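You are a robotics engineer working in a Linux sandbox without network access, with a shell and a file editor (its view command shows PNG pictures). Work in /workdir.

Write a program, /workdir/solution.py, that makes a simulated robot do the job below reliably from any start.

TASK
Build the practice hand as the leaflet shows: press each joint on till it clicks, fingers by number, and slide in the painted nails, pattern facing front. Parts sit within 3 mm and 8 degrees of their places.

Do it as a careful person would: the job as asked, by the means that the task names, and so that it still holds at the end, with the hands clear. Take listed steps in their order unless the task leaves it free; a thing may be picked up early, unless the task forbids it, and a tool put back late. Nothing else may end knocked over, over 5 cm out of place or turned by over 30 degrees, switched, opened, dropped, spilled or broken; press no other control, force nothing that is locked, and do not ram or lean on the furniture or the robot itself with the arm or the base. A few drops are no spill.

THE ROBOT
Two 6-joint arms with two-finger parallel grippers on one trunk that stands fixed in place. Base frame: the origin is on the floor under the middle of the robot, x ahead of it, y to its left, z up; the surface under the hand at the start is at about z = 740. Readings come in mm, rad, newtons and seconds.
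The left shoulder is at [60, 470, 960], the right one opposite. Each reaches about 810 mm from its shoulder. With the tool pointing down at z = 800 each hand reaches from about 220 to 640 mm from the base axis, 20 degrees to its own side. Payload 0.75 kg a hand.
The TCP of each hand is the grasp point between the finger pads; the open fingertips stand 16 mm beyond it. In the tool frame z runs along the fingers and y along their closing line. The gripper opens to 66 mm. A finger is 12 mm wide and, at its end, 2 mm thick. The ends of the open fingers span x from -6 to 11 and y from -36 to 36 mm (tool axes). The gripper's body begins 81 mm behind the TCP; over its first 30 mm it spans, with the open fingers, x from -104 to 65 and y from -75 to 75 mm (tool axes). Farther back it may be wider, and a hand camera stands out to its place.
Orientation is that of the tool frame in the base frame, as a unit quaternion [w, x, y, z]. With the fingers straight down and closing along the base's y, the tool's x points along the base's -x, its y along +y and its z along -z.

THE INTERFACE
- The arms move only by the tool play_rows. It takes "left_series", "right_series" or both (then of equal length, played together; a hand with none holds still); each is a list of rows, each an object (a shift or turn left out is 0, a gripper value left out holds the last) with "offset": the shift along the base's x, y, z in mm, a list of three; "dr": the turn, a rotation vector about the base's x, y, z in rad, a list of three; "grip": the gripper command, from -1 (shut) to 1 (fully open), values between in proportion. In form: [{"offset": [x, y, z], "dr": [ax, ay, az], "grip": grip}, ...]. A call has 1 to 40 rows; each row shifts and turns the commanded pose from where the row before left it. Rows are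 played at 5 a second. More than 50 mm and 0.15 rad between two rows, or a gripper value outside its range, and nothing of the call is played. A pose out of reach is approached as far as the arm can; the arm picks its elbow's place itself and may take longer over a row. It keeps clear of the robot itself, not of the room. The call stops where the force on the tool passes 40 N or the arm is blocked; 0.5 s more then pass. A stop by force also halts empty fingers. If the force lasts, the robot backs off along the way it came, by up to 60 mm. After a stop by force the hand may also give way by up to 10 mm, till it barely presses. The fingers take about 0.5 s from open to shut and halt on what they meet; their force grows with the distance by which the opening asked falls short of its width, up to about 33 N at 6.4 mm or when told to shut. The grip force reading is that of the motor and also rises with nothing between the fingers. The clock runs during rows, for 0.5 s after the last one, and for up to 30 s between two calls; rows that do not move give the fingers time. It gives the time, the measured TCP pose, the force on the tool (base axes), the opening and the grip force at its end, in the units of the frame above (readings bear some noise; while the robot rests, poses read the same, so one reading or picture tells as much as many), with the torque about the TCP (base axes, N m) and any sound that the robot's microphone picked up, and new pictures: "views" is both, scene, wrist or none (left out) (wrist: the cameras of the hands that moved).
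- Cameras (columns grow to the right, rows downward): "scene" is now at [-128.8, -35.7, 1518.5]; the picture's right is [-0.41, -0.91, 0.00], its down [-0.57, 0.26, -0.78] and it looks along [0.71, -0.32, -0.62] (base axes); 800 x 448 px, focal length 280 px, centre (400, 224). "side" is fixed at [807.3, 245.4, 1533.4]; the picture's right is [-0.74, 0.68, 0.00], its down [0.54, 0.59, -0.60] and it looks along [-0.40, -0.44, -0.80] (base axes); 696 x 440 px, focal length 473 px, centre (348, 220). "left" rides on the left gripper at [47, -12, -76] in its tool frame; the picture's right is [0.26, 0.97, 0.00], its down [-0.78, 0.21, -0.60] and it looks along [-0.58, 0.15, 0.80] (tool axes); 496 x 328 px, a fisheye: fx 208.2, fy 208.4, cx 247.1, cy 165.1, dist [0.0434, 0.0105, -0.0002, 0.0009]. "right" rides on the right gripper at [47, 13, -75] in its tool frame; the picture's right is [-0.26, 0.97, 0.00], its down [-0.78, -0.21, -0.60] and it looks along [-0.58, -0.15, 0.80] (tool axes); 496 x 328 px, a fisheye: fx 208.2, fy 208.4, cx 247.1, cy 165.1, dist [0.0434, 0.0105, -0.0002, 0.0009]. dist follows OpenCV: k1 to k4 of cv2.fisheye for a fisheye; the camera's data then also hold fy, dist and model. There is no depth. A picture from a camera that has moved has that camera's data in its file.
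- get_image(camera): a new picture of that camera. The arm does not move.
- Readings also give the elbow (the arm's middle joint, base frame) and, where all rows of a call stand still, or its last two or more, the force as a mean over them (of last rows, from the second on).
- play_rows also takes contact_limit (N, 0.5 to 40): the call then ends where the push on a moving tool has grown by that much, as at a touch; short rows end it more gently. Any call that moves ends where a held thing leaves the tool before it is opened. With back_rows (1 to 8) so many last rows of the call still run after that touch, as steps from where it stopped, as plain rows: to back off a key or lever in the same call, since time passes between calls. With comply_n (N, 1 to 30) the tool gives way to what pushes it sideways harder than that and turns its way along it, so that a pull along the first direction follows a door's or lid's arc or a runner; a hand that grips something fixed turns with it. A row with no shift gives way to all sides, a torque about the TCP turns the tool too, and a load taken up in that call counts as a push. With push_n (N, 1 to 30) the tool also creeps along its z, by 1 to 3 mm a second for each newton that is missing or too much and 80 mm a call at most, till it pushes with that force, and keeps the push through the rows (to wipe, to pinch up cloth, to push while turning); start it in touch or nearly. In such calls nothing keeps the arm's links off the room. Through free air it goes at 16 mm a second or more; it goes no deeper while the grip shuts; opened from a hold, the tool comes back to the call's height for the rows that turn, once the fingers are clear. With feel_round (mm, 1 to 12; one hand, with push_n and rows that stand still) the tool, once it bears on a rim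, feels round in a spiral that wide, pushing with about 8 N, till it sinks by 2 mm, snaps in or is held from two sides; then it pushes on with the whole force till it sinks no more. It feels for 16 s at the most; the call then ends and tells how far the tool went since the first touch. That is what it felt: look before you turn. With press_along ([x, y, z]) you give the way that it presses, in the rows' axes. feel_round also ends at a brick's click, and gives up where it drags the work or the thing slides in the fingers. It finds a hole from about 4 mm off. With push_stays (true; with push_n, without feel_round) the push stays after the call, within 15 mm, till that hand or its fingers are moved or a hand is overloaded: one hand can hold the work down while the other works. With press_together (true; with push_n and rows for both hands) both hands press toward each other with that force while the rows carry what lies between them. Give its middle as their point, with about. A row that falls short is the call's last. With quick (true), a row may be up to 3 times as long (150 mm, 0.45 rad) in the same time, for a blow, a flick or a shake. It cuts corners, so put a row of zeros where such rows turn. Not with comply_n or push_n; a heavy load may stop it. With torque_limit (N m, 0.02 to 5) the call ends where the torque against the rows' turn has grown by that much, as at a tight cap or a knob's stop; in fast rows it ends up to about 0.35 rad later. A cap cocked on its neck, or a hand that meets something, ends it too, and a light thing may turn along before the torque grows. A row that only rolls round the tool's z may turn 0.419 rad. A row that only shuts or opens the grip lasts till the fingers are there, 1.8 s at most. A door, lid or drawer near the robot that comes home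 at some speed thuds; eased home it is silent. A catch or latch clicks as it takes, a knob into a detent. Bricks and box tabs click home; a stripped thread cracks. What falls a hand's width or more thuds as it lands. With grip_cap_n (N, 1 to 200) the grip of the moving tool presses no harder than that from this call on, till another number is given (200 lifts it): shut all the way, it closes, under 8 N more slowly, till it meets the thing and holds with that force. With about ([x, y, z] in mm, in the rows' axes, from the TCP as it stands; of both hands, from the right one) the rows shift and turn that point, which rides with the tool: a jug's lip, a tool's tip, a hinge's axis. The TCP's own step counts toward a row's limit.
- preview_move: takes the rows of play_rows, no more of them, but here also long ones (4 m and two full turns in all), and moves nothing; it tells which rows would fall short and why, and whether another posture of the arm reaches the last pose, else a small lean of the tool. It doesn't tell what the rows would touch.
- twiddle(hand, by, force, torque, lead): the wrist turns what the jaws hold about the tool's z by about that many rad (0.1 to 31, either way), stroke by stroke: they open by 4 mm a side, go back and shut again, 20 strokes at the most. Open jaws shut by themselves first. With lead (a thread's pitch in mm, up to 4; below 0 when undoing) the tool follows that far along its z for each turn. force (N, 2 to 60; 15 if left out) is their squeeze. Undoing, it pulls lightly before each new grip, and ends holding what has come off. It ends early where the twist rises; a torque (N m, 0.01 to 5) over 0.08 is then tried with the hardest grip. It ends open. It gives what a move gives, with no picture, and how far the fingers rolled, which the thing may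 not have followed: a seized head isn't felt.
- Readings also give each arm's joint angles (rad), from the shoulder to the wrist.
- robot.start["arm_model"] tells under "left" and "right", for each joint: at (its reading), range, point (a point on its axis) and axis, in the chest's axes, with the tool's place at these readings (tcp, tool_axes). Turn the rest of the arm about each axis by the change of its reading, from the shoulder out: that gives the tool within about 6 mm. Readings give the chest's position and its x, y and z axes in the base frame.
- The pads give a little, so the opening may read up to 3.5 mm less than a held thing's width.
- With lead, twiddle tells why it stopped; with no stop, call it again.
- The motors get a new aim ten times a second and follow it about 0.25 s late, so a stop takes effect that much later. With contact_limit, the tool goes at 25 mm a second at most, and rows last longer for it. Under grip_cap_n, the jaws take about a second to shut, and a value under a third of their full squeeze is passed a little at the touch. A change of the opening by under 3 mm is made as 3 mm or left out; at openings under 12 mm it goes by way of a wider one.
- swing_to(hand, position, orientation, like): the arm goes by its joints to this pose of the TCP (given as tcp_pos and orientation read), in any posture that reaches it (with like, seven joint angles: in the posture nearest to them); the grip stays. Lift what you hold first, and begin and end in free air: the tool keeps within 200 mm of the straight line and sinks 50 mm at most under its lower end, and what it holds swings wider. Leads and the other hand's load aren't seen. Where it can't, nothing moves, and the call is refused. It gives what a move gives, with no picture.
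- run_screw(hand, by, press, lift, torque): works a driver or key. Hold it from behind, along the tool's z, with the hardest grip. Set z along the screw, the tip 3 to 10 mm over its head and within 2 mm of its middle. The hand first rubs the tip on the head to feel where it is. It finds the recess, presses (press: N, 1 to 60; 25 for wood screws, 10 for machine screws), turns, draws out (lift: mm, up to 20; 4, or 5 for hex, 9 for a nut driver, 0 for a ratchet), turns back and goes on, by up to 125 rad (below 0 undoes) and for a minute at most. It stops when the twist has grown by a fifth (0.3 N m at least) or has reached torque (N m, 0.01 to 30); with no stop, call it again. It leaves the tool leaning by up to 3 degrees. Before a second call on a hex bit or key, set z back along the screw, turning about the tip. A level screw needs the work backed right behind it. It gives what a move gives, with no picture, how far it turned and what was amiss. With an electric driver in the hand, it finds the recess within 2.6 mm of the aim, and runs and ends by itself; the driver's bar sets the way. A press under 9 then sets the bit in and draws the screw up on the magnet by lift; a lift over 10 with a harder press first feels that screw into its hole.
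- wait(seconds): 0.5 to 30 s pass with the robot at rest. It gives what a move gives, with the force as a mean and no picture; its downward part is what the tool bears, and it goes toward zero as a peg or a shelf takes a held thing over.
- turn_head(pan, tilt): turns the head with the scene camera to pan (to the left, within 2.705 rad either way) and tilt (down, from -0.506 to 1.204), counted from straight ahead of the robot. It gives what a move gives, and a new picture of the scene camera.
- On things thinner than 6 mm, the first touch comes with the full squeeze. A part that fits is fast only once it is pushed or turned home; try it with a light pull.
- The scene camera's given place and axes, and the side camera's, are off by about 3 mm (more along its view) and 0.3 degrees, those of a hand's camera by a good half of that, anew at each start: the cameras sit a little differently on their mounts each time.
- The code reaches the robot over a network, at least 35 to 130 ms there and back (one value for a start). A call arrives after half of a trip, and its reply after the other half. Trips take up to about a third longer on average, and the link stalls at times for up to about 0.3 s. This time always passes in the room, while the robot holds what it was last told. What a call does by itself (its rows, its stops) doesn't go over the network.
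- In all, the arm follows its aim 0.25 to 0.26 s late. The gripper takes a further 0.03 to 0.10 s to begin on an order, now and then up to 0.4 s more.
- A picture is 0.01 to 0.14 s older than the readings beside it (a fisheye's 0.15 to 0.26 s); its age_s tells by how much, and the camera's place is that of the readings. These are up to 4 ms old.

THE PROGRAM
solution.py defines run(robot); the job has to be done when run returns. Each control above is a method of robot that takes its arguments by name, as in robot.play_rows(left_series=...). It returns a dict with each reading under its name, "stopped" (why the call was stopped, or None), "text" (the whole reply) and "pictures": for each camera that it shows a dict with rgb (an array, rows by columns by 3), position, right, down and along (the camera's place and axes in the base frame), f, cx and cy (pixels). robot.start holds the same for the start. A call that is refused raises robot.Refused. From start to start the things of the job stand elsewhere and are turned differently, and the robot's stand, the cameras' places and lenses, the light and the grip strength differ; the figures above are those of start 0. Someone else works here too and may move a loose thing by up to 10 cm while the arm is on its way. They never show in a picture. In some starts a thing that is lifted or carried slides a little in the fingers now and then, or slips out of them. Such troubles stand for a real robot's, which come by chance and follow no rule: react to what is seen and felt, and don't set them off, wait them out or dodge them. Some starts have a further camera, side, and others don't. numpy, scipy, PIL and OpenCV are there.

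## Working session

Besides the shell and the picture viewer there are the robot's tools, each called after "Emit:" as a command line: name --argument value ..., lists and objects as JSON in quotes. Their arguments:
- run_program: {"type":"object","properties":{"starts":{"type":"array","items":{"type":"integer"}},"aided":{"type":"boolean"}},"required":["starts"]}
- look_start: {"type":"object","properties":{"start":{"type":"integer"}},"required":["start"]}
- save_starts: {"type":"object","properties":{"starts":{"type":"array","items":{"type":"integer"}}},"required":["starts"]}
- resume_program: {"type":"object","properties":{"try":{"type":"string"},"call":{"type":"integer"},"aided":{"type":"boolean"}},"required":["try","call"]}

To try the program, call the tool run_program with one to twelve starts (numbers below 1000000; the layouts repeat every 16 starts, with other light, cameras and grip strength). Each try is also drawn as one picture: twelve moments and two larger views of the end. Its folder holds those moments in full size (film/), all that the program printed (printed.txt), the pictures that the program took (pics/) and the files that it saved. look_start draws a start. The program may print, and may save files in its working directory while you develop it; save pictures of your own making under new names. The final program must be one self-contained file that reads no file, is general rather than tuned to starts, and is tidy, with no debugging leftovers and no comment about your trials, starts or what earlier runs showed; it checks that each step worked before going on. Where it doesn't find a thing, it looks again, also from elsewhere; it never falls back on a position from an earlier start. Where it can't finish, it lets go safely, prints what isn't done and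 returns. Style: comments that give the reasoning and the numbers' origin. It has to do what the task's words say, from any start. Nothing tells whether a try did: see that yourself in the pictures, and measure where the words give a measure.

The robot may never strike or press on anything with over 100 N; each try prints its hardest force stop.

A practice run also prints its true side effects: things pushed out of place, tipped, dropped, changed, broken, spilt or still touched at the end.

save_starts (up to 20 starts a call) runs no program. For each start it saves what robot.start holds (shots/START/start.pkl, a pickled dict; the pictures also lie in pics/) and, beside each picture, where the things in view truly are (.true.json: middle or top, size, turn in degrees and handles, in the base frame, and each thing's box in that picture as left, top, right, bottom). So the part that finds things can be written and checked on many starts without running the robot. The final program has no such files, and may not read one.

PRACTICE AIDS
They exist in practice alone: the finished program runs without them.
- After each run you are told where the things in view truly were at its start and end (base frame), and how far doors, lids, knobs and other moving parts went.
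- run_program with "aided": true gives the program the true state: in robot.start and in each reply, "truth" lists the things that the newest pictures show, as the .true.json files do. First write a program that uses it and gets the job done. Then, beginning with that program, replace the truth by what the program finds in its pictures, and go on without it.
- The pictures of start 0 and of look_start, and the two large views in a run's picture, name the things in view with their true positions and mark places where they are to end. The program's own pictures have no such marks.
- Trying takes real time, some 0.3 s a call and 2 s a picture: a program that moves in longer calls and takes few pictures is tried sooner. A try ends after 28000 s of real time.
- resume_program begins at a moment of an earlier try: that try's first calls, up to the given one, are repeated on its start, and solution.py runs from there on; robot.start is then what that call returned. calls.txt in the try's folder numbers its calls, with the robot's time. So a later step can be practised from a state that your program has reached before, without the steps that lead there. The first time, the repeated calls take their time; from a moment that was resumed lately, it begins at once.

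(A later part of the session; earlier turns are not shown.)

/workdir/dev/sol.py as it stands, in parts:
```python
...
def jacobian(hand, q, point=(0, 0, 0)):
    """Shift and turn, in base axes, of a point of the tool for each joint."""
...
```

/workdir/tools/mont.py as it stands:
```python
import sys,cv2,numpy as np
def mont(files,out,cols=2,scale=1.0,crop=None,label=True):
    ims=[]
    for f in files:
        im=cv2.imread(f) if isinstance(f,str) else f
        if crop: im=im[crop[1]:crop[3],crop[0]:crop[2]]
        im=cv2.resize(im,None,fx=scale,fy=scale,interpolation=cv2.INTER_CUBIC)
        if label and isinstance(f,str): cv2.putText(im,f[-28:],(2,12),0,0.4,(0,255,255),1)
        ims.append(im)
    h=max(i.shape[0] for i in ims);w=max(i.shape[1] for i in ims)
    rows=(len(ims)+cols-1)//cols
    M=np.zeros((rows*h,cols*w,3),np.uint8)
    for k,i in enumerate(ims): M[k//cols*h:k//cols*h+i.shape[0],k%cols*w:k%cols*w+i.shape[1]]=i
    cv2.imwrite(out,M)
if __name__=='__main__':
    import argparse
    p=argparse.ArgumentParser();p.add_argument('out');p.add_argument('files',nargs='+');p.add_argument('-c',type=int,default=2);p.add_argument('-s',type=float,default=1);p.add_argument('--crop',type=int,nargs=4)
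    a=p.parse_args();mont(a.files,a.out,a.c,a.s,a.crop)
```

```bash
cd /workdir/dev; cat > t12.py <<'E'
from dbg import *
A=[([.88,.76,1.55,-.84,.59,1.56],[([-0.3,-0.22,2.7,-0.11,0.06,-0.03],[0,-10,2,11,4,-13]),([-2.43,-2.28,5.11,-0.11,0.04,-0.05],[0,-17,3,13,5,-15]),([-5.21,-3.68,9.9,-0.18,0.08,-0.01],[0,-25,5,10,7,-12]),([-8.24,-5.93,14.91,-0.22,0.14,-0.11],[2,-33,7,6,11,-11]),([-11.6,-9.66,21.06,-0.23,0.19,-0.01],[4,-40,9,7,16,-15]),([-15.19,-12.65,25.57,-0.28,0.21,-0.05],[4,-48,9,7,21,-16])]),
([.56,.76,1.57,1.05,.59,-1.77],[([-3.17,-1.63,5.78,-0.07,0.04,-0.08],[1,-20,3,1,4,4]),([-7.59,-6.18,11.73,-0.15,0.07,-0.06],[1,-29,5,0,9,8]),([-9.25,-8.62,16.74,-0.14,0.08,-0.08],[-1,-36,7,7,13,3]),([-12.47,-11.38,21.84,-0.16,0.2,-0.03],[-3,-42,8,9,17,3]),([-14.47,-13.04,24.72,-0.17,0.22,-0.01],[-3,-48,7,10,20,5])])]
for q,D in A:
    J=jacobian('right',np.array(q));J[:3]/=1000
    for F,lag in D: print(J.T@F,lag)
    print()
E
python t12.py
```

```text
[-0.01 -1.28 -0.54 -0.14  0.14 -0.03] [0, -10, 2, 11, 4, -13]
[-0.09 -2.04 -0.18 -0.09  0.55 -0.02] [0, -17, 3, 13, 5, -15]
[ 0.39 -4.01 -0.46 -0.17  0.85 -0.09] [0, -25, 5, 10, 7, -12]
[ 0.48 -5.97 -0.51 -0.12  1.37 -0.03] [2, -33, 7, 6, 11, -11]
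[ 0.28 -8.31 -0.43 -0.25  2.04 -0.12] [4, -40, 9, 7, 16, -15]
[ 0.33 -9.83 -0.01 -0.19  2.68 -0.11] [4, -48, 9, 7, 21, -16]

[ 0.43 -2.45 -0.38  0.21  0.59  0.08] [1, -20, 3, 1, 4, 4]
[ 0.21 -4.52  0.13  0.09  1.33  0.08] [1, -29, 5, 0, 9, 8]
[-0.2  -6.77 -0.4   0.21  1.61  0.1 ] [-1, -36, 7, 7, 13, 3]
[-0.09 -8.69 -0.3   0.26  2.3   0.13] [-3, -42, 8, 9, 17, 3]
[-0.01 -9.78 -0.22  0.26  2.68  0.13] [-3, -48, 7, 10, 20, 5]
```

```bash
cd /workdir && ls && wc -l src/*.py dev/*.py && cat src/a_math.py
```

```text
dev
pics
runs
shots
solution.py
src
start0
tools
v
   141 src/a_math.py
   207 src/b_shapes.py
   231 src/c_vision.py
   181 src/d_arm.py
    58 dev/ba.py
     4 dev/build.py
    36 dev/dbg.py
    50 dev/exp.py
    73 dev/kin.py
    19 dev/load.py
    69 dev/shapes.py
    23 dev/show.py
   760 dev/sol.py
    13 dev/t1.py
    14 dev/t10.py
    20 dev/t11.py
     7 dev/t12.py
    11 dev/t2.py
    16 dev/t3.py
    12 dev/t4.py
    32 dev/t5.py
     9 dev/t6.py
    11 dev/t7.py
     6 dev/t8.py
    18 dev/t9.py
   204 dev/vis.py
  2225 total
import itertools

import cv2
import numpy as np
from scipy.spatial.transform import Rotation

# ---------------------------------------------------------------- poses
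# A pose is a 4 x 4 matrix in mm; the helpers also take stacks of them.

X, Y, Z = 0, 1, 2
UP = np.array([0., 0., 1.])
rad = np.radians
norm = np.linalg.norm


def turn(axis, angle):
    angle = np.asarray(angle, float)
    pose = np.zeros(angle.shape + (4, 4))
    i, j = (axis + 1) % 3, (axis + 2) % 3
    pose[..., 3, 3] = pose[..., axis, axis] = 1
    pose[..., i, i] = pose[..., j, j] = np.cos(angle)
    pose[..., j, i] = np.sin(angle)
    pose[..., i, j] = -np.sin(angle)
    return pose


def shift(x=0., y=0., z=0.):
    place = np.stack(np.broadcast_arrays(x, y, z), -1)
    pose = np.tile(np.eye(4), place.shape[:-1] + (1, 1))
    pose[..., :3, 3] = place
    return pose


def inv(pose):
    back = pose.copy()
    back[..., :3, :3] = np.swapaxes(pose[..., :3, :3], -1, -2)
    back[..., :3, 3:] = -back[..., :3, :3] @ pose[..., :3, 3:]
    return back


def apply(pose, points):
    return np.asarray(points) @ pose[:3, :3].T + pose[:3, 3]


def unit(vectors):
    return vectors / (norm(vectors, axis=-1, keepdims=True) + 1e-12)


def twist(six):
    """The pose made of a shift and a rotation vector."""
    pose = shift(*six[:3])
    pose[:3, :3] = Rotation.from_rotvec(six[3:]).as_matrix()
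    return pose


def untwist(pose):
    return np.concatenate([pose[..., :3, 3], Rotation.from_matrix(pose[..., :3, :3]).as_rotvec()], -1)


def step_between(a, b):
    """Shift and turn from pose a to pose b, in the axes that both are given in."""
    return np.r_[b[:3, 3] - a[:3, 3], untwist(b @ inv(a))[3:]]


def stepped(pose, six):
    moved = twist(np.r_[0, 0, 0, six[3:]]) @ pose
    moved[:3, 3] = pose[:3, 3] + six[:3]
    return moved


def leaning(azimuth, tilt, roll=0.):
    """Tool turned from straight down by tilt toward azimuth; at roll 0 its camera is on the low side."""
    return turn(Z, rad(azimuth)) @ turn(Y, np.pi - rad(tilt)) @ turn(Z, rad(roll))


def grid(*axes):
    """All combinations of the given values, one flat array for each axis."""
    return [a.ravel() for a in np.meshgrid(*axes, indexing='ij')]


# ---------------------------------------------------------------- kinematics
# Link lengths and limits are those of robot.start["arm_model"]; the left arm
# is the right one with joints 1, 4 and 6 counted the other way round.

SIDE = {'right': 1, 'left': -1}
UPPER_ARM, FOREARM, HAND, ELBOW_KINK = 305.9, 300.0, 199.6, 0.1957
# Limits for planning: joint 3 stops 0.3 rad short of a straight elbow and joint 5
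# 0.3 rad short of a straight wrist, where rows could flip the posture.
LOWEST = np.array([-1.5, -1.5, ELBOW_KINK + 0.3, -2.4, 0.3, -2.85])
HIGHEST = np.array([2.2, 1.19, 2.8, 2.4, 2.1, 2.85])


def shoulder(hand):
    return np.array([60., -470. * SIDE[hand], 960.])


def links(hand, q):
    """Poses of shoulder, elbow, wrist and tool for joint angles q."""
    q = np.moveaxis(np.asarray(q, float), -1, 0)
    side = SIDE[hand]
    base = shift(*shoulder(hand)) @ turn(Z, side * q[0])
    elbow = base @ turn(Y, q[1] + ELBOW_KINK) @ shift(z=UPPER_ARM)
    wrist = elbow @ turn(Y, q[2] - ELBOW_KINK) @ shift(z=FOREARM) @ turn(Z, side * q[3])
    return base, elbow, wrist, wrist @ turn(Y, q[4]) @ turn(Z, side * q[5]) @ shift(z=HAND)


def forward(hand, q):
    return links(hand, q)[3]


def inverse(hand, pose):
    """Joint angles with the elbow up and the wrist bent; out of reach gives a straight elbow."""
    side = SIDE[hand]
    wrist = pose[..., :3, 3] - HAND * pose[..., :3, 2] - shoulder(hand)
    span = norm(wrist, axis=-1)
    azimuth = np.arctan2(wrist[..., Y], wrist[..., X])
    pitch = np.arccos(wrist[..., Z] / span)

    def corner(near, far):
        return np.arccos(np.clip((near ** 2 + span ** 2 - far ** 2) / (2 * near * span), -1, 1))

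    upper, lower = pitch - corner(UPPER_ARM, FOREARM), pitch + corner(FOREARM, UPPER_ARM)
    rest = turn(Y, -lower) @ turn(Z, -azimuth) @ pose
    return np.stack([side * azimuth, upper - ELBOW_KINK, lower - upper + ELBOW_KINK,
                     side * np.arctan2(rest[..., 1, 2], rest[..., 0, 2]),
                     np.arccos(np.clip(rest[..., 2, 2], -1, 1)),
                     side * np.arctan2(rest[..., 2, 1], -rest[..., 2, 0])], -1)


def spare(q):
    """How far (rad) the nearest joint is from its planning limit."""
    return np.minimum(q - LOWEST, HIGHEST - q).min(-1)


def jacobian(hand, q, point=(0, 0, 0)):
    """Shift and turn, in base axes, of a point of the tool for each joint."""
    base, elbow, wrist, tool = links(hand, q)
    side = SIDE[hand]
    axes = np.array([side * UP, base[:3, Y], base[:3, Y], side * wrist[:3, Z], wrist[:3, Y], side * tool[:3, Z]])
    pivots = np.array([m[:3, 3] for m in (base, base, elbow, wrist, wrist, wrist)])
    return np.c_[np.cross(axes, apply(tool, point) - pivots), axes].T
```

```bash
cd /workdir && cat src/b_shapes.py
```

```text
# ---------------------------------------------------------------- shapes

# Typical colours of the surfaces. They only decide which colour difference marks an edge.
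PAINT = {'skin': (200, 150, 118), 'white': (205, 203, 200), 'board': (72, 84, 92), 'table': (145, 145, 150),
         'black': (55, 53, 55), 'steel': (105, 108, 112), 'green': (110, 150, 110), 'hole': (30, 25, 22),
         'robot': (32, 32, 33), 'room': (170, 168, 168), 'grey': (165, 167, 170), 'orange': (190, 80, 45),
         'blue': (75, 135, 185), 'pink': (190, 85, 135), 'purple': (90, 45, 135)}
INK = {name: i for i, name in enumerate(PAINT)}


class Solid:
    """A convex solid lofted through rings of equally many points."""

    def __init__(self, rings, paint, ends=(True, True), drawn=True):
        rings = np.array(rings, float)
        self.rings, self.paint, self.drawn = rings, INK[paint], drawn
        self.points = rings.reshape(-1, 3)
        self.middle = (self.points.min(0) + self.points.max(0)) / 2
        self.radius = norm(self.points - self.middle, axis=1).max()
        ahead = np.roll(rings, -1, 1)
        caps = [np.cross(rings[i] - rings[i].mean(0), ahead[i] - rings[i].mean(0)).sum(0) for i in (0, -1)]
        normals = unit(np.vstack([np.cross(ahead[1:] - rings[:-1], rings[1:] - ahead[:-1]).reshape(-1, 3),
                                  -caps[0], caps[1]]))
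        self.normals = normals * np.sign(normals[-1] @ (rings[-1].mean(0) - rings[0].mean(0)))
        self.offsets = (self.points @ self.normals.T).max(0)
        # An edge is two points and the two faces that meet there. An end that
        # merges into another solid has no rim.
        corner = np.arange(len(self.points)).reshape(rings.shape[:2])
        face = corner[:-1]
        cap = np.full((1, rings.shape[1]), face.size)
        around = np.stack([corner, np.roll(corner, -1, 1), np.vstack([cap, face]), np.vstack([face, cap + 1])], -1)
        along = np.stack([corner[:-1], corner[1:], np.roll(face, 1, 1), face], -1)
        around = around[(0 if ends[0] else 1):(None if ends[1] else -1)]
        self.edges = np.vstack([around.reshape(-1, 4), along.reshape(-1, 4)])

    def outline(self, eye):
        """The edges between a face that looks at the eye and one that looks away."""
        facing = self.normals @ eye > self.offsets
        return self.edges[(facing[self.edges[:, 2]] != facing[self.edges[:, 3]]) & self.drawn, :2]

    def hit(self, eye, rays):
        """How far each ray goes till it enters the solid."""
        depth = np.full(len(rays), np.inf)
        to_middle = self.middle - eye
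        ahead = rays @ to_middle
        near = np.nonzero((to_middle @ to_middle - ahead ** 2 < self.radius ** 2) & (ahead > -self.radius))[0]
        if len(near):
            slope = rays[near] @ self.normals.T
            entering = slope <= -1e-9
            cut = (self.offsets - self.normals @ eye) / np.where(entering, slope, np.maximum(slope, 1e-9))
            first, last = np.where(entering, cut, -np.inf).max(1), np.where(entering, np.inf, cut).min(1)
            depth[near] = np.where((first < last) & (first > 0), first, np.inf)
        return depth

    def distance(self, points):
        """A lower bound of each point's distance; below 0 inside."""
        return (points @ self.normals.T - self.offsets).max(-1)

    def cloud(self, pitch):
        """Points on the surface, about pitch apart."""
        rings = np.concatenate([self.rings[:1].mean(1, keepdims=True) + 0 * self.rings[:1], self.rings,
                                self.rings[-1:].mean(1, keepdims=True) + 0 * self.rings[:1]])
        for _ in range(2):
            rings = np.concatenate([np.linspace(a, b, int(norm(b - a, axis=1).max() / pitch) + 2)
                                    for a, b in zip(rings, rings[1:])])
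            rings = np.swapaxes(np.concatenate([rings, rings[:, :1]], 1), 0, 1)
        points = rings.reshape(-1, 3)
        return points[np.unique(np.round(points / pitch), axis=0, return_index=True)[1]]


class Mark:
    """A patch of another colour on a surface; its corners go anticlockwise, seen from outside."""

    def __init__(self, points, normal, inner, outer):
        self.points = np.array(points, float)
        self.normal = np.broadcast_to(np.array(normal, float), self.points.shape)
        self.inner, self.outer = INK[inner], INK[outer]
        corner = np.arange(len(self.points))
        self.edges = np.c_[corner, np.roll(corner, -1)]

    def outline(self, eye):
        return self.edges[(unit(eye - self.points) * self.normal).sum(1) > 0.25]


class Frame:
    """Something with a pose in its parent's axes and, mostly, shapes."""

    def __init__(self, pose, parent=None, shapes=()):
        self.pose, self.parent, self.shapes = pose, parent, list(shapes)
        self.solids = [shape for shape in self.shapes if isinstance(shape, Solid)]

    def world(self):
        return self.pose if self.parent is None else self.parent.world() @ self.pose

    def chain(self):
        return [self] + (self.parent.chain() if self.parent else [])

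    def attach(self, parent):
        """Rides with another parent from now on, without moving."""
        pose = self.world()
        self.pose, self.parent = (pose if parent is None else inv(parent.world()) @ pose), parent


def oval(width, depth, z, power=2., x=0., count=24):
    angle = (np.arange(count) + 0.5) * 2 * np.pi / count
    ring = np.c_[np.cos(angle), np.sin(angle)]
    # The corners stand out a little, so that the polygon is as wide as the oval on average.
    ring = np.sign(ring) * np.abs(ring) ** (2 / power) * [width / 2, depth / 2] / np.cos(np.pi / count) ** 0.66
    return np.c_[ring + [x, 0], np.full(count, z)]


def dovetail(front, back, depth, z, x=0., y=0., inset=0.):
    """The keyed cross-section of all pegs and holes: wide side to the front."""
    a, b, d = front / 2 - 1.3 * inset, back / 2 - 0.75 * inset, depth / 2 - inset
    return np.array([[-a, -d, z], [a, -d, z], [b, d, z], [-b, d, z]]) + [x, y, 0]


def oblong(x0, x1, y0, y1, z):
    return [[x0, y0, z], [x1, y0, z], [x1, y1, z], [x0, y1, z]]


def block(x0, x1, y0, y1, z0, z1, paint, drawn=True):
    return Solid([oblong(x0, x1, y0, y1, z0), oblong(x0, x1, y0, y1, z1)], paint, drawn=drawn)


# The kit. Each part's origin is the middle of its foot, with z up and y to the back.
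# The sizes are those of the product, measured in close pictures of its parts.
COLOUR = {1: 'grey', 2: 'orange', 3: 'blue', 4: 'pink', 5: 'purple'}    # of label and nail, from the leaflet
FINGER_LENGTH = {1: 27.5, 2: 43.5, 3: 52.5, 4: 47.5, 5: 34.5}           # without the peg
PALM_SEAT = {1: (-73., 0., 52.4), **{n: ((n - 3.5) * 25.5, 0., 85.4) for n in (2, 3, 4, 5)}}
PEG_HEIGHT, BOARD_THICKNESS = 9.5, 8.
HOLDERS = [(110. + 40 * k, y, 0.) for y in (-68., -5.) for k in range(5)]
RACK_SLOTS = [(110. + 40 * k, 62., 2.) for k in range(5)]


def peg(x, z):
    return Solid([dovetail(9, 5, 6.4, z + up, x, 0, inset) for up, inset in ((0, 0), (7.6, 0), (PEG_HEIGHT, 1))], 'white')


def board_shapes():
    holders = [Solid([dovetail(9, 4.1, 6, z, x, y, inset) for z, inset in ((0, 0), (7, 1))], 'white')
               for x, y, _ in HOLDERS]
    return [block(-900, 900, -500, 600, -30, -BOARD_THICKNESS, 'table', drawn=False),
            block(-300, 300, -105, 105, -BOARD_THICKNESS, 0, 'board'),
            block(93.2, 287, 52, 73, 0, 11.6, 'white')] + holders


def stand_shapes():
    return [Solid([oval(d, d, z, count=48) for d, z in ((114.7, 0), (114.7, 15.5), (110.7, 16.4))], 'black'),
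            Solid([dovetail(23.4, 13, 11, z, inset=inset) for z, inset in ((16.4, 0), (58, 0), (60, 1.5))], 'steel')]


def cuff_shapes():
    rings = [oval(57.4 - inset, 41.6 - inset, z, 2.27, count=36) for z, inset in ((0, 2), (1.75, 0), (20.25, 0), (22, 2))]
    return [Solid(rings, 'green'), Mark(dovetail(25.4, 16.5, 12.9, 22), UP, 'hole', 'green')]


def label(x, y, z, radius, n, bend=1e4):
    """The numbered dot on a front that curves back with the radius bend."""
    angle = np.arange(20) * np.pi / 10
    round_by = radius * np.cos(angle) / bend
    points = np.c_[x + bend * np.sin(round_by), y + bend * (1 - np.cos(round_by)), z + radius * np.sin(angle)]
    return Mark(points, np.c_[np.sin(round_by), -np.cos(round_by), 0 * angle], COLOUR[n] if n > 1 else 'white', 'skin')


def palm_shapes():
    rings = [oval(*ring, count=32) for ring in (
        (53.9, 36.7, 0, 2), (56.3, 38, 11.4, 2), (91, 31.7, 41.3, 3.6), (100.8, 27.2, 62.4, 4.4),
        (102.9, 24.4, 82, 4.4), (99.6, 21.2, 85.4, 4.4))]
    ball = [oval(31.9, 29.1, 21.8, x=-33.9), oval(22.2, 19.7, 38.4, x=-67.6), oval(20.2, 19.7, 52.4, x=-73)]
    return ([Solid(rings[1:], 'skin', ends=(False, True)), Solid(rings[:2], 'skin', ends=(True, False)),
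             Solid(ball, 'skin', ends=(False, True)), label(-61.9, -13.6, 38.7, 5.8, 1)]
            + [peg(x, z) for x, _, z in PALM_SEAT.values()]
            + [label(PALM_SEAT[n][0], -14, 74.9, 5.8, n) for n in (2, 3, 4, 5)])


def finger_shapes(n):
    length = FINGER_LENGTH[n]
    return [Solid([oval(18.3, 17.1, 0, 2.2), oval(17.9, 16.7, length, 2.2)], 'skin'), peg(0, length),
            label(0, -8.55, 0.53 * length, 6.2, n, bend=9.)]


def tip_shapes():
    def behind_bed(width, depth, y, z):
        """The part of an oval that lies behind the nail bed, which is flat at y = -2."""
        start = -np.arcsin(((2 + y) / (depth / 2)) ** (2.7 / 2))
        angle = np.linspace(start, np.pi - start, 15)
        ring = np.c_[np.cos(angle), np.sin(angle)]
        return np.c_[np.sign(ring) * np.abs(ring) ** (2 / 2.7) * [width / 2, depth / 2] + [0, y], np.full(15, z)]

    return [Solid([oval(*ring, 2.7) for ring in ((17.2, 16.2, 0), (18.8, 17.35, 11), (18.9, 17.2, 23.9))], 'skin'),
            Solid([behind_bed(*ring) for ring in ((18.9, 17.2, 0, 23.9), (17.5, 16.3, 0, 29), (14.6, 12.9, 0.3, 33),
                                                  (9.3, 7, 0.6, 35.5))], 'skin', ends=(False, True))]


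def nail_shapes(n):
    return [Solid([[[-w / 2, 0.9, z], [-w / 4, -0.6, z], [w / 4, -0.6, z], [w / 2, 0.9, z]]
                   for w, z in ((12, 0), (10.5, 38))], COLOUR[n])]


def jaw_shapes(side):
    """A jaw is a pointed wedge; its pad lies at y = 0. The sizes are from its silhouettes."""
    rings = [oblong(x0, x1, 0, side * thick, z) for z, x0, x1, thick in (
        (-81, -28, 29, 29), (-52, -28, 29, 27), (-15, -15, 17, 14), (5, -5.5, 11, 5.8), (16, 0.5, 7.5, 2))]
    return [Solid(rings[:3], 'robot', drawn=False), Solid(rings[2:], 'robot', drawn=False)]
```

```bash
cd /workdir && cat src/c_vision.py src/d_arm.py
```

```text
# ---------------------------------------------------------------- fitting shapes to pictures

def edge_probes():
    """For each pair of paints, the mix of R, G and B that rises from the second to the first.

    Hue is used where it differs, as shadows leave it alone. Where neither hue nor
    brightness differs much, the edge's sign is open and it counts for little.
    """
    colours = np.array(list(PAINT.values()), float)
    bright = colours.mean(1)
    hue = colours / bright[:, None]
    by_hue = hue[:, None] - hue[None]
    by_light = np.log(bright[:, None] / bright[None])
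    coloured = norm(by_hue, axis=2) > 0.25
    vague = ~coloured & (np.abs(by_light) <= 0.4)
    return np.where(coloured[..., None], unit(by_hue), np.where(vague, 1, np.sign(by_light))[..., None] / 3), vague


PROBE, VAGUE = edge_probes()
GAMMA = 1.4    # undoes enough of the tone curve that bright things measure no wider than they are


def camera_pose(picture):
    u, _, v = np.linalg.svd(np.c_[picture['right'], picture['down'], picture['along']])
    pose = shift(*picture['position'])
    pose[:3, :3] = u @ v
    return pose


class View:
    """A picture, the frame of its camera and the bodies that are expected in it."""

    def __init__(self, picture, frame, bodies):
        self.image = picture['rgb'].astype(np.float32)
        self.frame, self.bodies = frame, list(bodies)
        self.focal = np.array([picture['f'], picture.get('fy', picture['f'])])
        self.centre = np.array([picture['cx'], picture['cy']])
        self.fisheye = picture.get('dist')

    def bend(self, angle):
        return np.polyval(np.r_[self.fisheye[::-1], 1], angle ** 2)

    def project(self, points):
        """Pixels of points that are given in the camera's axes."""
        if self.fisheye is None:
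            return self.centre + self.focal * points[:, :2] / np.maximum(points[:, 2:], 1)
        aside = np.hypot(points[:, X], points[:, Y]) + 1e-9
        angle = np.arctan2(aside, points[:, Z])
        return self.centre + self.focal * points[:, :2] * (angle * self.bend(angle) / aside)[:, None]

    def pixels(self, points):
        return self.project(apply(inv(self.frame.world()), points))

    def rays(self, pixels):
        flat = (pixels - self.centre) / self.focal
        if self.fisheye is None:
            return unit(np.c_[flat, np.ones(len(flat))])
        angle = radius = norm(flat, axis=1) + 1e-9
        for _ in range(6):
            angle = radius / self.bend(angle)
        return np.c_[flat * (np.sin(angle) / radius)[:, None], np.cos(angle)]

    def inside(self, pixels, margin=4):
        within = ((pixels > margin) & (pixels < np.array(self.image.shape[1::-1]) - 1 - margin)).all(1)
        # The fisheye's picture is black outside a circle of 235 px.
        return within if self.fisheye is None else within & (norm(pixels - self.centre, axis=1) < 235 - margin)

    def cast(self, rays, bodies=None):
        """Depth, paint and body number of what each ray meets first."""
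        camera = self.frame.world()
        depth, paint, owner = np.full(len(rays), 1e4), np.full(len(rays), INK['room']), np.full(len(rays), -1)
        for number, body in enumerate(self.bodies if bodies is None else bodies):
            local = inv(body.world()) @ camera
            turned = rays @ local[:3, :3].T
            for solid in body.solids:
                reach = solid.hit(local[:3, 3], turned)
                nearer = reach < depth
                depth[nearer], paint[nearer], owner[nearer] = reach[nearer], solid.paint, number
        return depth, paint, owner

    def outline(self, bodies, gap=3.):
        """Points some px apart on the visible edges of bodies, with normals and the paints on both sides."""
        found = []
        for number, body in enumerate(bodies):
            seen = inv(self.frame.world()) @ body.world()
            eye = inv(seen)[:3, 3]
            for shape in body.shapes:
                edges = shape.outline(eye)
                if not len(edges):
                    continue
                start, end = shape.points[edges[:, 0]], shape.points[edges[:, 1]]
                length = self.focal[0] * np.arccos(np.clip((unit(start - eye) * unit(end - eye)).sum(1), -1, 1))
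                length = np.minimum(length, np.sqrt(60 * length))    # long straight edges need few points
                run = np.r_[0, np.cumsum(length)]
                pitch = np.clip(run[-1] / 16, 1, gap)
                at = np.arange(pitch / 2, run[-1], pitch)
                edge = np.searchsorted(run, at) - 1
                local = start[edge] + (end - start)[edge] * ((at - run[edge]) / length[edge])[:, None]
                paints = (shape.inner, shape.outer) if isinstance(shape, Mark) else (-1, -1)
                found.append((local, apply(seen, local), unit((end - start)[edge]) @ seen[:3, :3].T,
                              np.tile([number, self.bodies.index(body), *paints], (len(at), 1))))
        if not found:
            return None
        local, point, tangent, tag = map(np.concatenate, zip(*found))
        keep = self.inside(self.project(point)) & (point[:, Z] > 10)
        local, point, tangent, tag = local[keep], point[keep], tangent[keep], tag[keep]
        pixel, distance = self.project(point), norm(point, axis=1)
        normal = unit(self.project(point + 0.01 * tangent) - pixel)[:, ::-1] * [1, -1]
        rays = np.vstack([unit(point), self.rays(pixel + 1.2 * normal), self.rays(pixel - 1.2 * normal)])
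        depth, paint, owner = (a.reshape(3, -1) for a in self.cast(rays))
        mark = tag[:, 2] >= 0
        inner, outer = np.where(mark, tag[:, 2], paint[1]), np.where(mark, tag[:, 3], paint[2])
        keep = depth[0] > distance - np.where(mark, 1.5, 0.3)
        # Leave out what grazes something in front, and edges between equal paints.
        in_front = (owner[1:] != tag[:, 1]) & (depth[1:] < distance - 6)
        keep &= ~(in_front & (paint[1:] != INK['table']) & (paint[1:] != INK['board'])).any(0)
        keep &= (inner != outer) | (np.abs(depth[1] - depth[2]) > 12) & (inner == INK['skin'])
        if not keep.any():
            return None
        return {'local': local[keep], 'pixel': pixel[keep], 'normal': normal[keep], 'body': tag[keep, 0],
                'probe': PROBE[inner, outer][keep], 'vague': VAGUE[inner, outer][keep]}

    def find_edges(self, outline, reach):
        """Offset along each normal (px) of the best edge within reach, and how much it counts."""
        offsets = np.arange(-reach - 1.5, reach + 1.6, 0.5)
        normal = outline['normal'][:, None]
        across = outline['pixel'][:, None] + normal * offsets[:, None]
        colour = sum(cv2.remap(self.image, (across + k * normal[..., ::-1] * [1, -1]).astype(np.float32), None,
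                               cv2.INTER_CUBIC, borderMode=cv2.BORDER_REPLICATE) for k in (-1, 0, 1)) / 3
        level = np.maximum(colour.mean((1, 2)), 1)[:, None]
        colour = np.maximum(colour, 1) ** GAMMA
        signal = (colour * outline['probe'][:, None]).sum(2) / colour.mean((1, 2))[:, None]
        slope = (signal[:, 4:] + signal[:, 3:-1] - signal[:, 1:-3] - signal[:, :-4]) / (2 * GAMMA) * level / (level + 25)
        slope = np.where(outline['vague'][:, None], np.abs(slope), slope)
        middle, offsets = slope[:, 1:-1], offsets[3:-3]
        peak = (middle >= slope[:, :-2]) & (middle > slope[:, 2:])
        score = peak * np.minimum(middle, 0.15 + 0.2 * middle) * np.exp(-0.5 * (offsets / reach) ** 2)
        best = score.argmax(1)
        before, top, after = (slope[np.arange(len(best)), best + k] for k in range(3))
        weight = np.clip((top - 0.025) / 0.06, 0, 1) * (score.max(1) > 0) * np.where(outline['vague'], 0.3, 1)
        offset = offsets[best] + 0.25 * (before - after) / np.minimum(before - 2 * top + after, -1e-9)
        return np.where(weight > 0, offset, 0), weight

    def best_shift(self, outline, reach):
        """The shift of the whole outline (px) that lays it on the most edges."""
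        stride = 2 if reach > 12 else 1
        image = cv2.GaussianBlur(self.image, (0, 0), 0.6 + 0.6 * stride)
        level = cv2.blur(image.mean(2), (7, 7))[..., None] + 25
        slopes = np.dstack([cv2.Sobel(image, cv2.CV_32F, *d) / level for d in ((1, 0), (0, 1))]) * (1 + stride) / 6
        slopes = np.pad(slopes, ((reach, reach), (reach, reach), (0, 0)))
        steps = np.arange(-reach, reach + 1, stride)
        votes = np.zeros((len(steps), len(steps)))
        sure = ~outline['vague']
        for (u, v), normal, probe in zip(np.round(outline['pixel'][sure]).astype(int), outline['normal'][sure],
                                         outline['probe'][sure]):
            window = slopes[v:v + 2 * reach + 1:stride, u:u + 2 * reach + 1:stride]
            votes += np.clip(window @ np.outer(normal, probe).ravel(), -0.05, 0.12)
        votes -= 0.1 * max(votes.max(), 1e-6) * (steps ** 2 + steps[:, None] ** 2) / reach ** 2
        row, column = np.unravel_index(votes.argmax(), votes.shape)
        return steps[[column, row]]

    def equations(self, outline, bodies, goal, frames):
        """How far each outline point is from its goal (px), and how that changes with each frame's pose."""
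        camera = self.frame.world()
        placed = np.array([body.world() for body in bodies])[outline['body']]
        world = np.einsum('nij,nj->ni', placed[:, :3, :3], outline['local']) + placed[:, :3, 3]
        point = apply(inv(camera), world)
        pixel, normal = self.project(point), outline['normal']
        slope = np.stack([((self.project(point + 0.01 * e) - pixel) * normal).sum(1) / 0.01 for e in np.eye(3)], 1)
        slope = slope @ camera[:3, :3].T
        columns = []
        for frame in frames:
            sign = np.array([(frame in body.chain()) - (frame in self.frame.chain()) for body in bodies])
            pose = frame.world()
            columns.append(np.c_[slope @ pose[:3, :3], np.cross(world - pose[:3, 3], slope) @ pose[:3, :3]]
                           * sign[outline['body'], None])
        return np.hstack(columns), ((goal - pixel) * normal).sum(1)


def spread(mm, degrees):
    """Inverse covariance of a pose that is known to so many mm and degrees (one number or one for each axis)."""
    return np.diag(1 / np.r_[np.broadcast_to(mm, 3), rad(np.broadcast_to(degrees, 3))] ** 2)


class Fit:
    """Moves frames till the outlines of bodies lie on the edges in the views.

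    free gives each frame that may move the inverse covariance of its present pose.
    """

    def __init__(self, views, bodies, free, reaches=(5, 3, 2), search=0):
        self.frames, self.bodies = list(free), list(bodies)
        before = [frame.pose.copy() for frame in self.frames]
        self.prior = np.zeros((6 * len(free),) * 2)
        for i, frame in enumerate(self.frames):
            self.prior[6 * i:6 * i + 6, 6 * i:6 * i + 6] = free[frame]
        for stage, reach in enumerate(reaches):
            matches = []
            for view in views:
                outline = view.outline(self.bodies)
                if outline:
                    if search and not stage:
                        outline['pixel'] += view.best_shift(outline, search)
                    offset, weight = view.find_edges(outline, reach)
                    matches.append((view, outline, outline['pixel'] + outline['normal'] * offset[:, None], weight))
            for k in range(5):
                self.normal = self.prior.copy()
                pull = -self.prior @ np.concatenate([untwist(inv(b) @ f.pose) for b, f in zip(before, self.frames)])
                scale = max(0.45, 0.3 * reach * 0.7 ** k)    # px; wider misses count less and less
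                self.hits, self.tried = np.zeros((2, len(self.bodies)))
                for view, outline, goal, weight in matches:
                    slopes, miss = view.equations(outline, self.bodies, goal, self.frames)
                    trust = weight / (2 * scale) ** 2 / (1 + (miss / scale) ** 2 * bool(k or stage))
                    self.normal += (slopes.T * trust) @ slopes
                    pull += slopes.T @ (trust * miss)
                    sure = ~outline['vague']
                    np.add.at(self.tried, outline['body'], sure)
                    np.add.at(self.hits, outline['body'], sure & (weight > 0) & (np.abs(miss) < 0.9))
                for frame, six in zip(self.frames, np.linalg.solve(self.normal, pull).reshape(-1, 6)):
                    frame.pose = frame.pose @ twist(six)

    def share(self, body=None):
        """The part of a body's outline (or of all) that lies on edges."""
        pick = slice(None) if body is None else self.bodies.index(body)
        return np.sum(self.hits[pick]) / max(np.sum(self.tried[pick]), 1)

    def covariance(self, frame):
        i = 6 * self.frames.index(frame)
        return np.linalg.inv(self.normal)[i:i + 6, i:i + 6]


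# ---------------------------------------------------------------- one arm

OPEN = 66.
# Dead band of each joint (rad): how far its aim has to turn back before it follows.
# These are two thirds of the measured bands, since too much would overshoot.
BAND = np.array([8, 22, 7, 4, 3, 3]) / 1000
# What the calibration may find: joint offsets, sag of joints 2, 3 and 5, the
# shoulder's shift and turn, and the camera's shift and turn on its mount.
TOLERANCES = np.r_[0.03, 0.03, 0.03, 0.08, 0.04, 0.04, 0.015, 0.015, 0.015, 6, 6, 6, 0.008, 0.008, 0.002,
                   1.5, 1.5, 1.5, 0.004, 0.004, 0.004]


class Arm:
    """Moves an arm in true coordinates, which its camera teaches it."""

    def __init__(self, robot, hand):
        self.robot, self.hand = robot, hand
        self.slack = BAND / 2             # where each aim stands in its dead band
        self.errors = np.zeros(len(TOLERANCES))
        self.sightings = []
        self.correction = np.eye(4)       # what the last picture showed beyond the calibration
        self.tool = Frame(np.eye(4))
        self.camera = Frame(np.eye(4), self.tool)
        self.jaws = [Frame(np.eye(4), self.tool, jaw_shapes(side)) for side in (1, -1)]
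        self.sounds = ''
        self.take(robot.start)
        self.mount = inv(self.read) @ camera_pose(robot.start['pictures'][hand])
        self.camera.pose = self.mount

    def take(self, reply):
        """Takes over the readings of a reply."""
        w, x, y, z = reply[self.hand + '_orientation']
        self.read = shift(*reply[self.hand + '_tcp_pos'])
        self.read[:3, :3] = Rotation.from_quat([x, y, z, w]).as_matrix()
        self.q = np.delete(reply[self.hand + '_joint angles'], 2)
        self.width = reply[self.hand + '_gripper_width']
        self.force = np.array(reply[self.hand + '_wrist_force'])
        self.reply = reply
        self.tool.pose = self.correction @ self.modelled(self.q, self.read, self.errors)
        for jaw, side in zip(self.jaws, (1, -1)):
            jaw.pose = shift(y=side * self.width / 2)

    # Calibration

    def joint_errors(self, q, errors):
        """True minus read joint angles; the sag follows each link's lever."""
        upper, lower = np.sin(q[..., 1] + ELBOW_KINK), np.sin(q[..., 1] + q[..., 2])
        wrist = np.sin(q[..., 1] + q[..., 2] + q[..., 4] * np.cos(q[..., 3]))
        none = 0 * upper
        return errors[:6] + np.stack([none, errors[6] * (upper + 0.6 * lower - 1.3), errors[7] * (lower - 0.9), none,
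                                      errors[8] * (wrist - 0.5), none], -1)

    def base_error(self, errors):
        at = shift(*shoulder(self.hand))
        return at @ twist(errors[9:15]) @ inv(at)

    def modelled(self, q, read, errors):
        true = forward(self.hand, q + self.joint_errors(q, errors))
        return self.base_error(errors) @ true @ inv(forward(self.hand, q)) @ read

    def pose_at(self, q):
        """The true pose of the tool at these joint readings."""
        return self.base_error(self.errors) @ forward(self.hand, q + self.joint_errors(q, self.errors))

    def joints_for(self, pose):
        """The joint readings at which the tool truly has this pose."""
        true = inverse(self.hand, inv(self.base_error(self.errors)) @ pose)
        q = true - self.joint_errors(true, self.errors)
        q[..., 2] = np.where(true[..., 2] < ELBOW_KINK + 0.2, 0, q[..., 2])    # out of reach stays so
        return q

    def learn(self, information):
        """Adds the pose in which a picture showed the camera to the calibration."""
        seen = self.camera.world()
        # The calibration leaves about 0.5 mm and 0.2 degrees, however sharp a picture is.
        floor = np.linalg.inv(spread(0.5, 0.2))
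        weight = np.linalg.cholesky(np.linalg.inv(np.linalg.inv(information) + floor)).T
        self.sightings = [s for s in self.sightings if norm(s[0] - self.q) > 0.15][-60:]
        self.sightings.append((self.q, self.read, inv(seen @ inv(self.camera.pose)), self.camera.pose, weight))
        q, read, back, mount, weights = map(np.array, zip(*self.sightings))

        def misses(errors):
            off = back @ self.modelled(q, read, errors) @ self.mount @ twist(errors[15:]) @ inv(mount)
            return np.einsum('nij,nj->ni', weights, untwist(off))

        for _ in range(3 if len(q) < 10 else 1):
            miss = misses(self.errors)
            slopes = np.stack([(misses(self.errors + 0.01 * e) - miss) / 0.01 for e in np.diag(TOLERANCES)], -1)
            trust = 1 / (1 + (miss ** 2).sum(1) / 30 * (len(q) > 4))
            normal = np.einsum('nia,n,nib->ab', slopes, trust, slopes) + np.eye(len(TOLERANCES))
            pull = np.einsum('nia,n,ni->a', slopes, trust, miss) + self.errors / TOLERANCES
            self.errors = self.errors - TOLERANCES * np.linalg.solve(normal, pull)
        self.uncertainty = np.linalg.inv(normal)
        self.camera.pose = self.mount @ twist(self.errors[15:])
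        self.tool.pose = seen @ inv(self.camera.pose)
        self.correction = self.tool.pose @ inv(self.modelled(self.q, self.read, self.errors))

    # Motion

    def play(self, steps, **options):
        """Plays rows (shift and turn, then perhaps a grip); tells whether all of them ran."""
        rows = [{'offset': np.round(s[:3], 3).tolist(), 'dr': np.round(s[3:], 5).tolist()} for s in steps]
        if 'opening' in options:
            rows[0]['grip'] = float(np.clip(2 * options.pop('opening') / OPEN - 1, -1, 1))
        for first in range(0, len(rows), 40):
            reply = self.robot.play_rows(**{self.hand + '_series': rows[first:first + 40]}, **options)
            self.take(reply)
            self.sounds += ' '.join(line for line in reply['text'].lower().split('\n') if 'sound' in line or 'hear' in line)
            if reply['stopped'] or 'out of reach' in reply['text']:
                self.slack = BAND / 2
                return False
        return True

    def follow(self, path, pace=1., **options):
        """Goes along straight lines in joint space through the given joint angles."""
        aim = self.q + self.slack - BAND / 2
        aims, now = [aim], self.q
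        for q in path:
            take_up = np.clip(6 * (q - now), -self.slack, BAND - self.slack)
            self.slack = self.slack + take_up
            aims += [aims[-1] + take_up + 0.02 * (q - now), q + self.slack - BAND / 2]
            now = q
        fine = np.concatenate([np.linspace(a, b, 30)[:-1] for a, b in zip(aims, aims[1:])] + [aims[-1:]])
        poses = forward(self.hand, fine)
        # A row may be 50 mm and 0.15 rad long; the joints, too, are kept to small steps.
        cost = np.max([norm(np.diff(poses[:, :3, 3], axis=0), axis=1) / 44,
                       norm(untwist(poses[1:] @ inv(poses[:-1]))[:, 3:], axis=1) / 0.13,
                       np.abs(np.diff(fine, axis=0)).max(1) / 0.16], 0) / pace
        run = np.r_[0, np.cumsum(cost + 1e-9)]
        # The first and last rows are half as long, to start and stop softly.
        count = int(run[-1]) + 2
        at = np.r_[0, (np.arange(count - 1) + 0.5) / (count - 1), 1] * run[-1]
        poses = forward(self.hand, np.stack([np.interp(at, run, column) for column in fine.T], 1))
        return self.play([step_between(a, b) for a, b in zip(poses, poses[1:])], **options)

    def line_to(self, pose):
        """Joint angles along a straight line from the tool to a true pose."""
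        step = step_between(self.tool.pose, pose)
        count = int(max(norm(step[:3]) / 15, norm(step[3:]) / 0.1)) + 1
        path = self.joints_for(np.array([stepped(self.tool.pose, step * k / count) for k in range(count + 1)]))
        return path[1:] - path[0] + self.q

    def glide(self, pose, pace=0.5, **options):
        return self.follow(self.line_to(pose), pace, **options)

    def nudge(self, by, point=(0, 0, 0), rate=6., **options):
        """Shifts a point of the tool, allowing for the joints' dead bands.

        The aim isn't turned for this: turns come out some 5 mrad off, shifts don't.
        """
        slopes = jacobian(self.hand, self.q, point)
        joints_per_mm = np.linalg.inv(slopes)[:, :3]
        step = np.array(by, float)
        for _ in range(400):
            asked = joints_per_mm @ step
            step += 0.3 * (by - slopes[:3] @ (asked - np.clip(asked, -self.slack, BAND - self.slack)))
        before, count = self.q, int(norm(step) / rate) + 1
        done = self.play([np.r_[step / count, 0, 0, 0]] * count, **options)
        if done:
            self.slack = np.clip(self.slack + joints_per_mm @ step - (self.q - before), 0, BAND)
        return done

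    def settle(self, point, place, within=0.5, height=2., tries=6):
        """Nudges a point of the tool to a true place; its height may be off by more."""
        for _ in range(tries):
            miss = place - apply(self.tool.pose, point)
            if norm(miss[:2]) < within and abs(miss[Z]) < height:
                return True
            miss[Z] -= np.clip(miss[Z], 0, 0.7 * height)    # going up again costs joint 2 its whole dead band
            self.nudge(miss, point)
        return False

    def grip(self, opening, **options):
        return self.play(np.zeros((2, 6)), opening=opening, **options)

    def picture(self):
        """A picture at rest: the fisheye's are up to 0.26 s old, so the arm first stands still for a row."""
        self.play(np.zeros((1, 6)), views='wrist')
        return self.reply['pictures'][self.hand]
```

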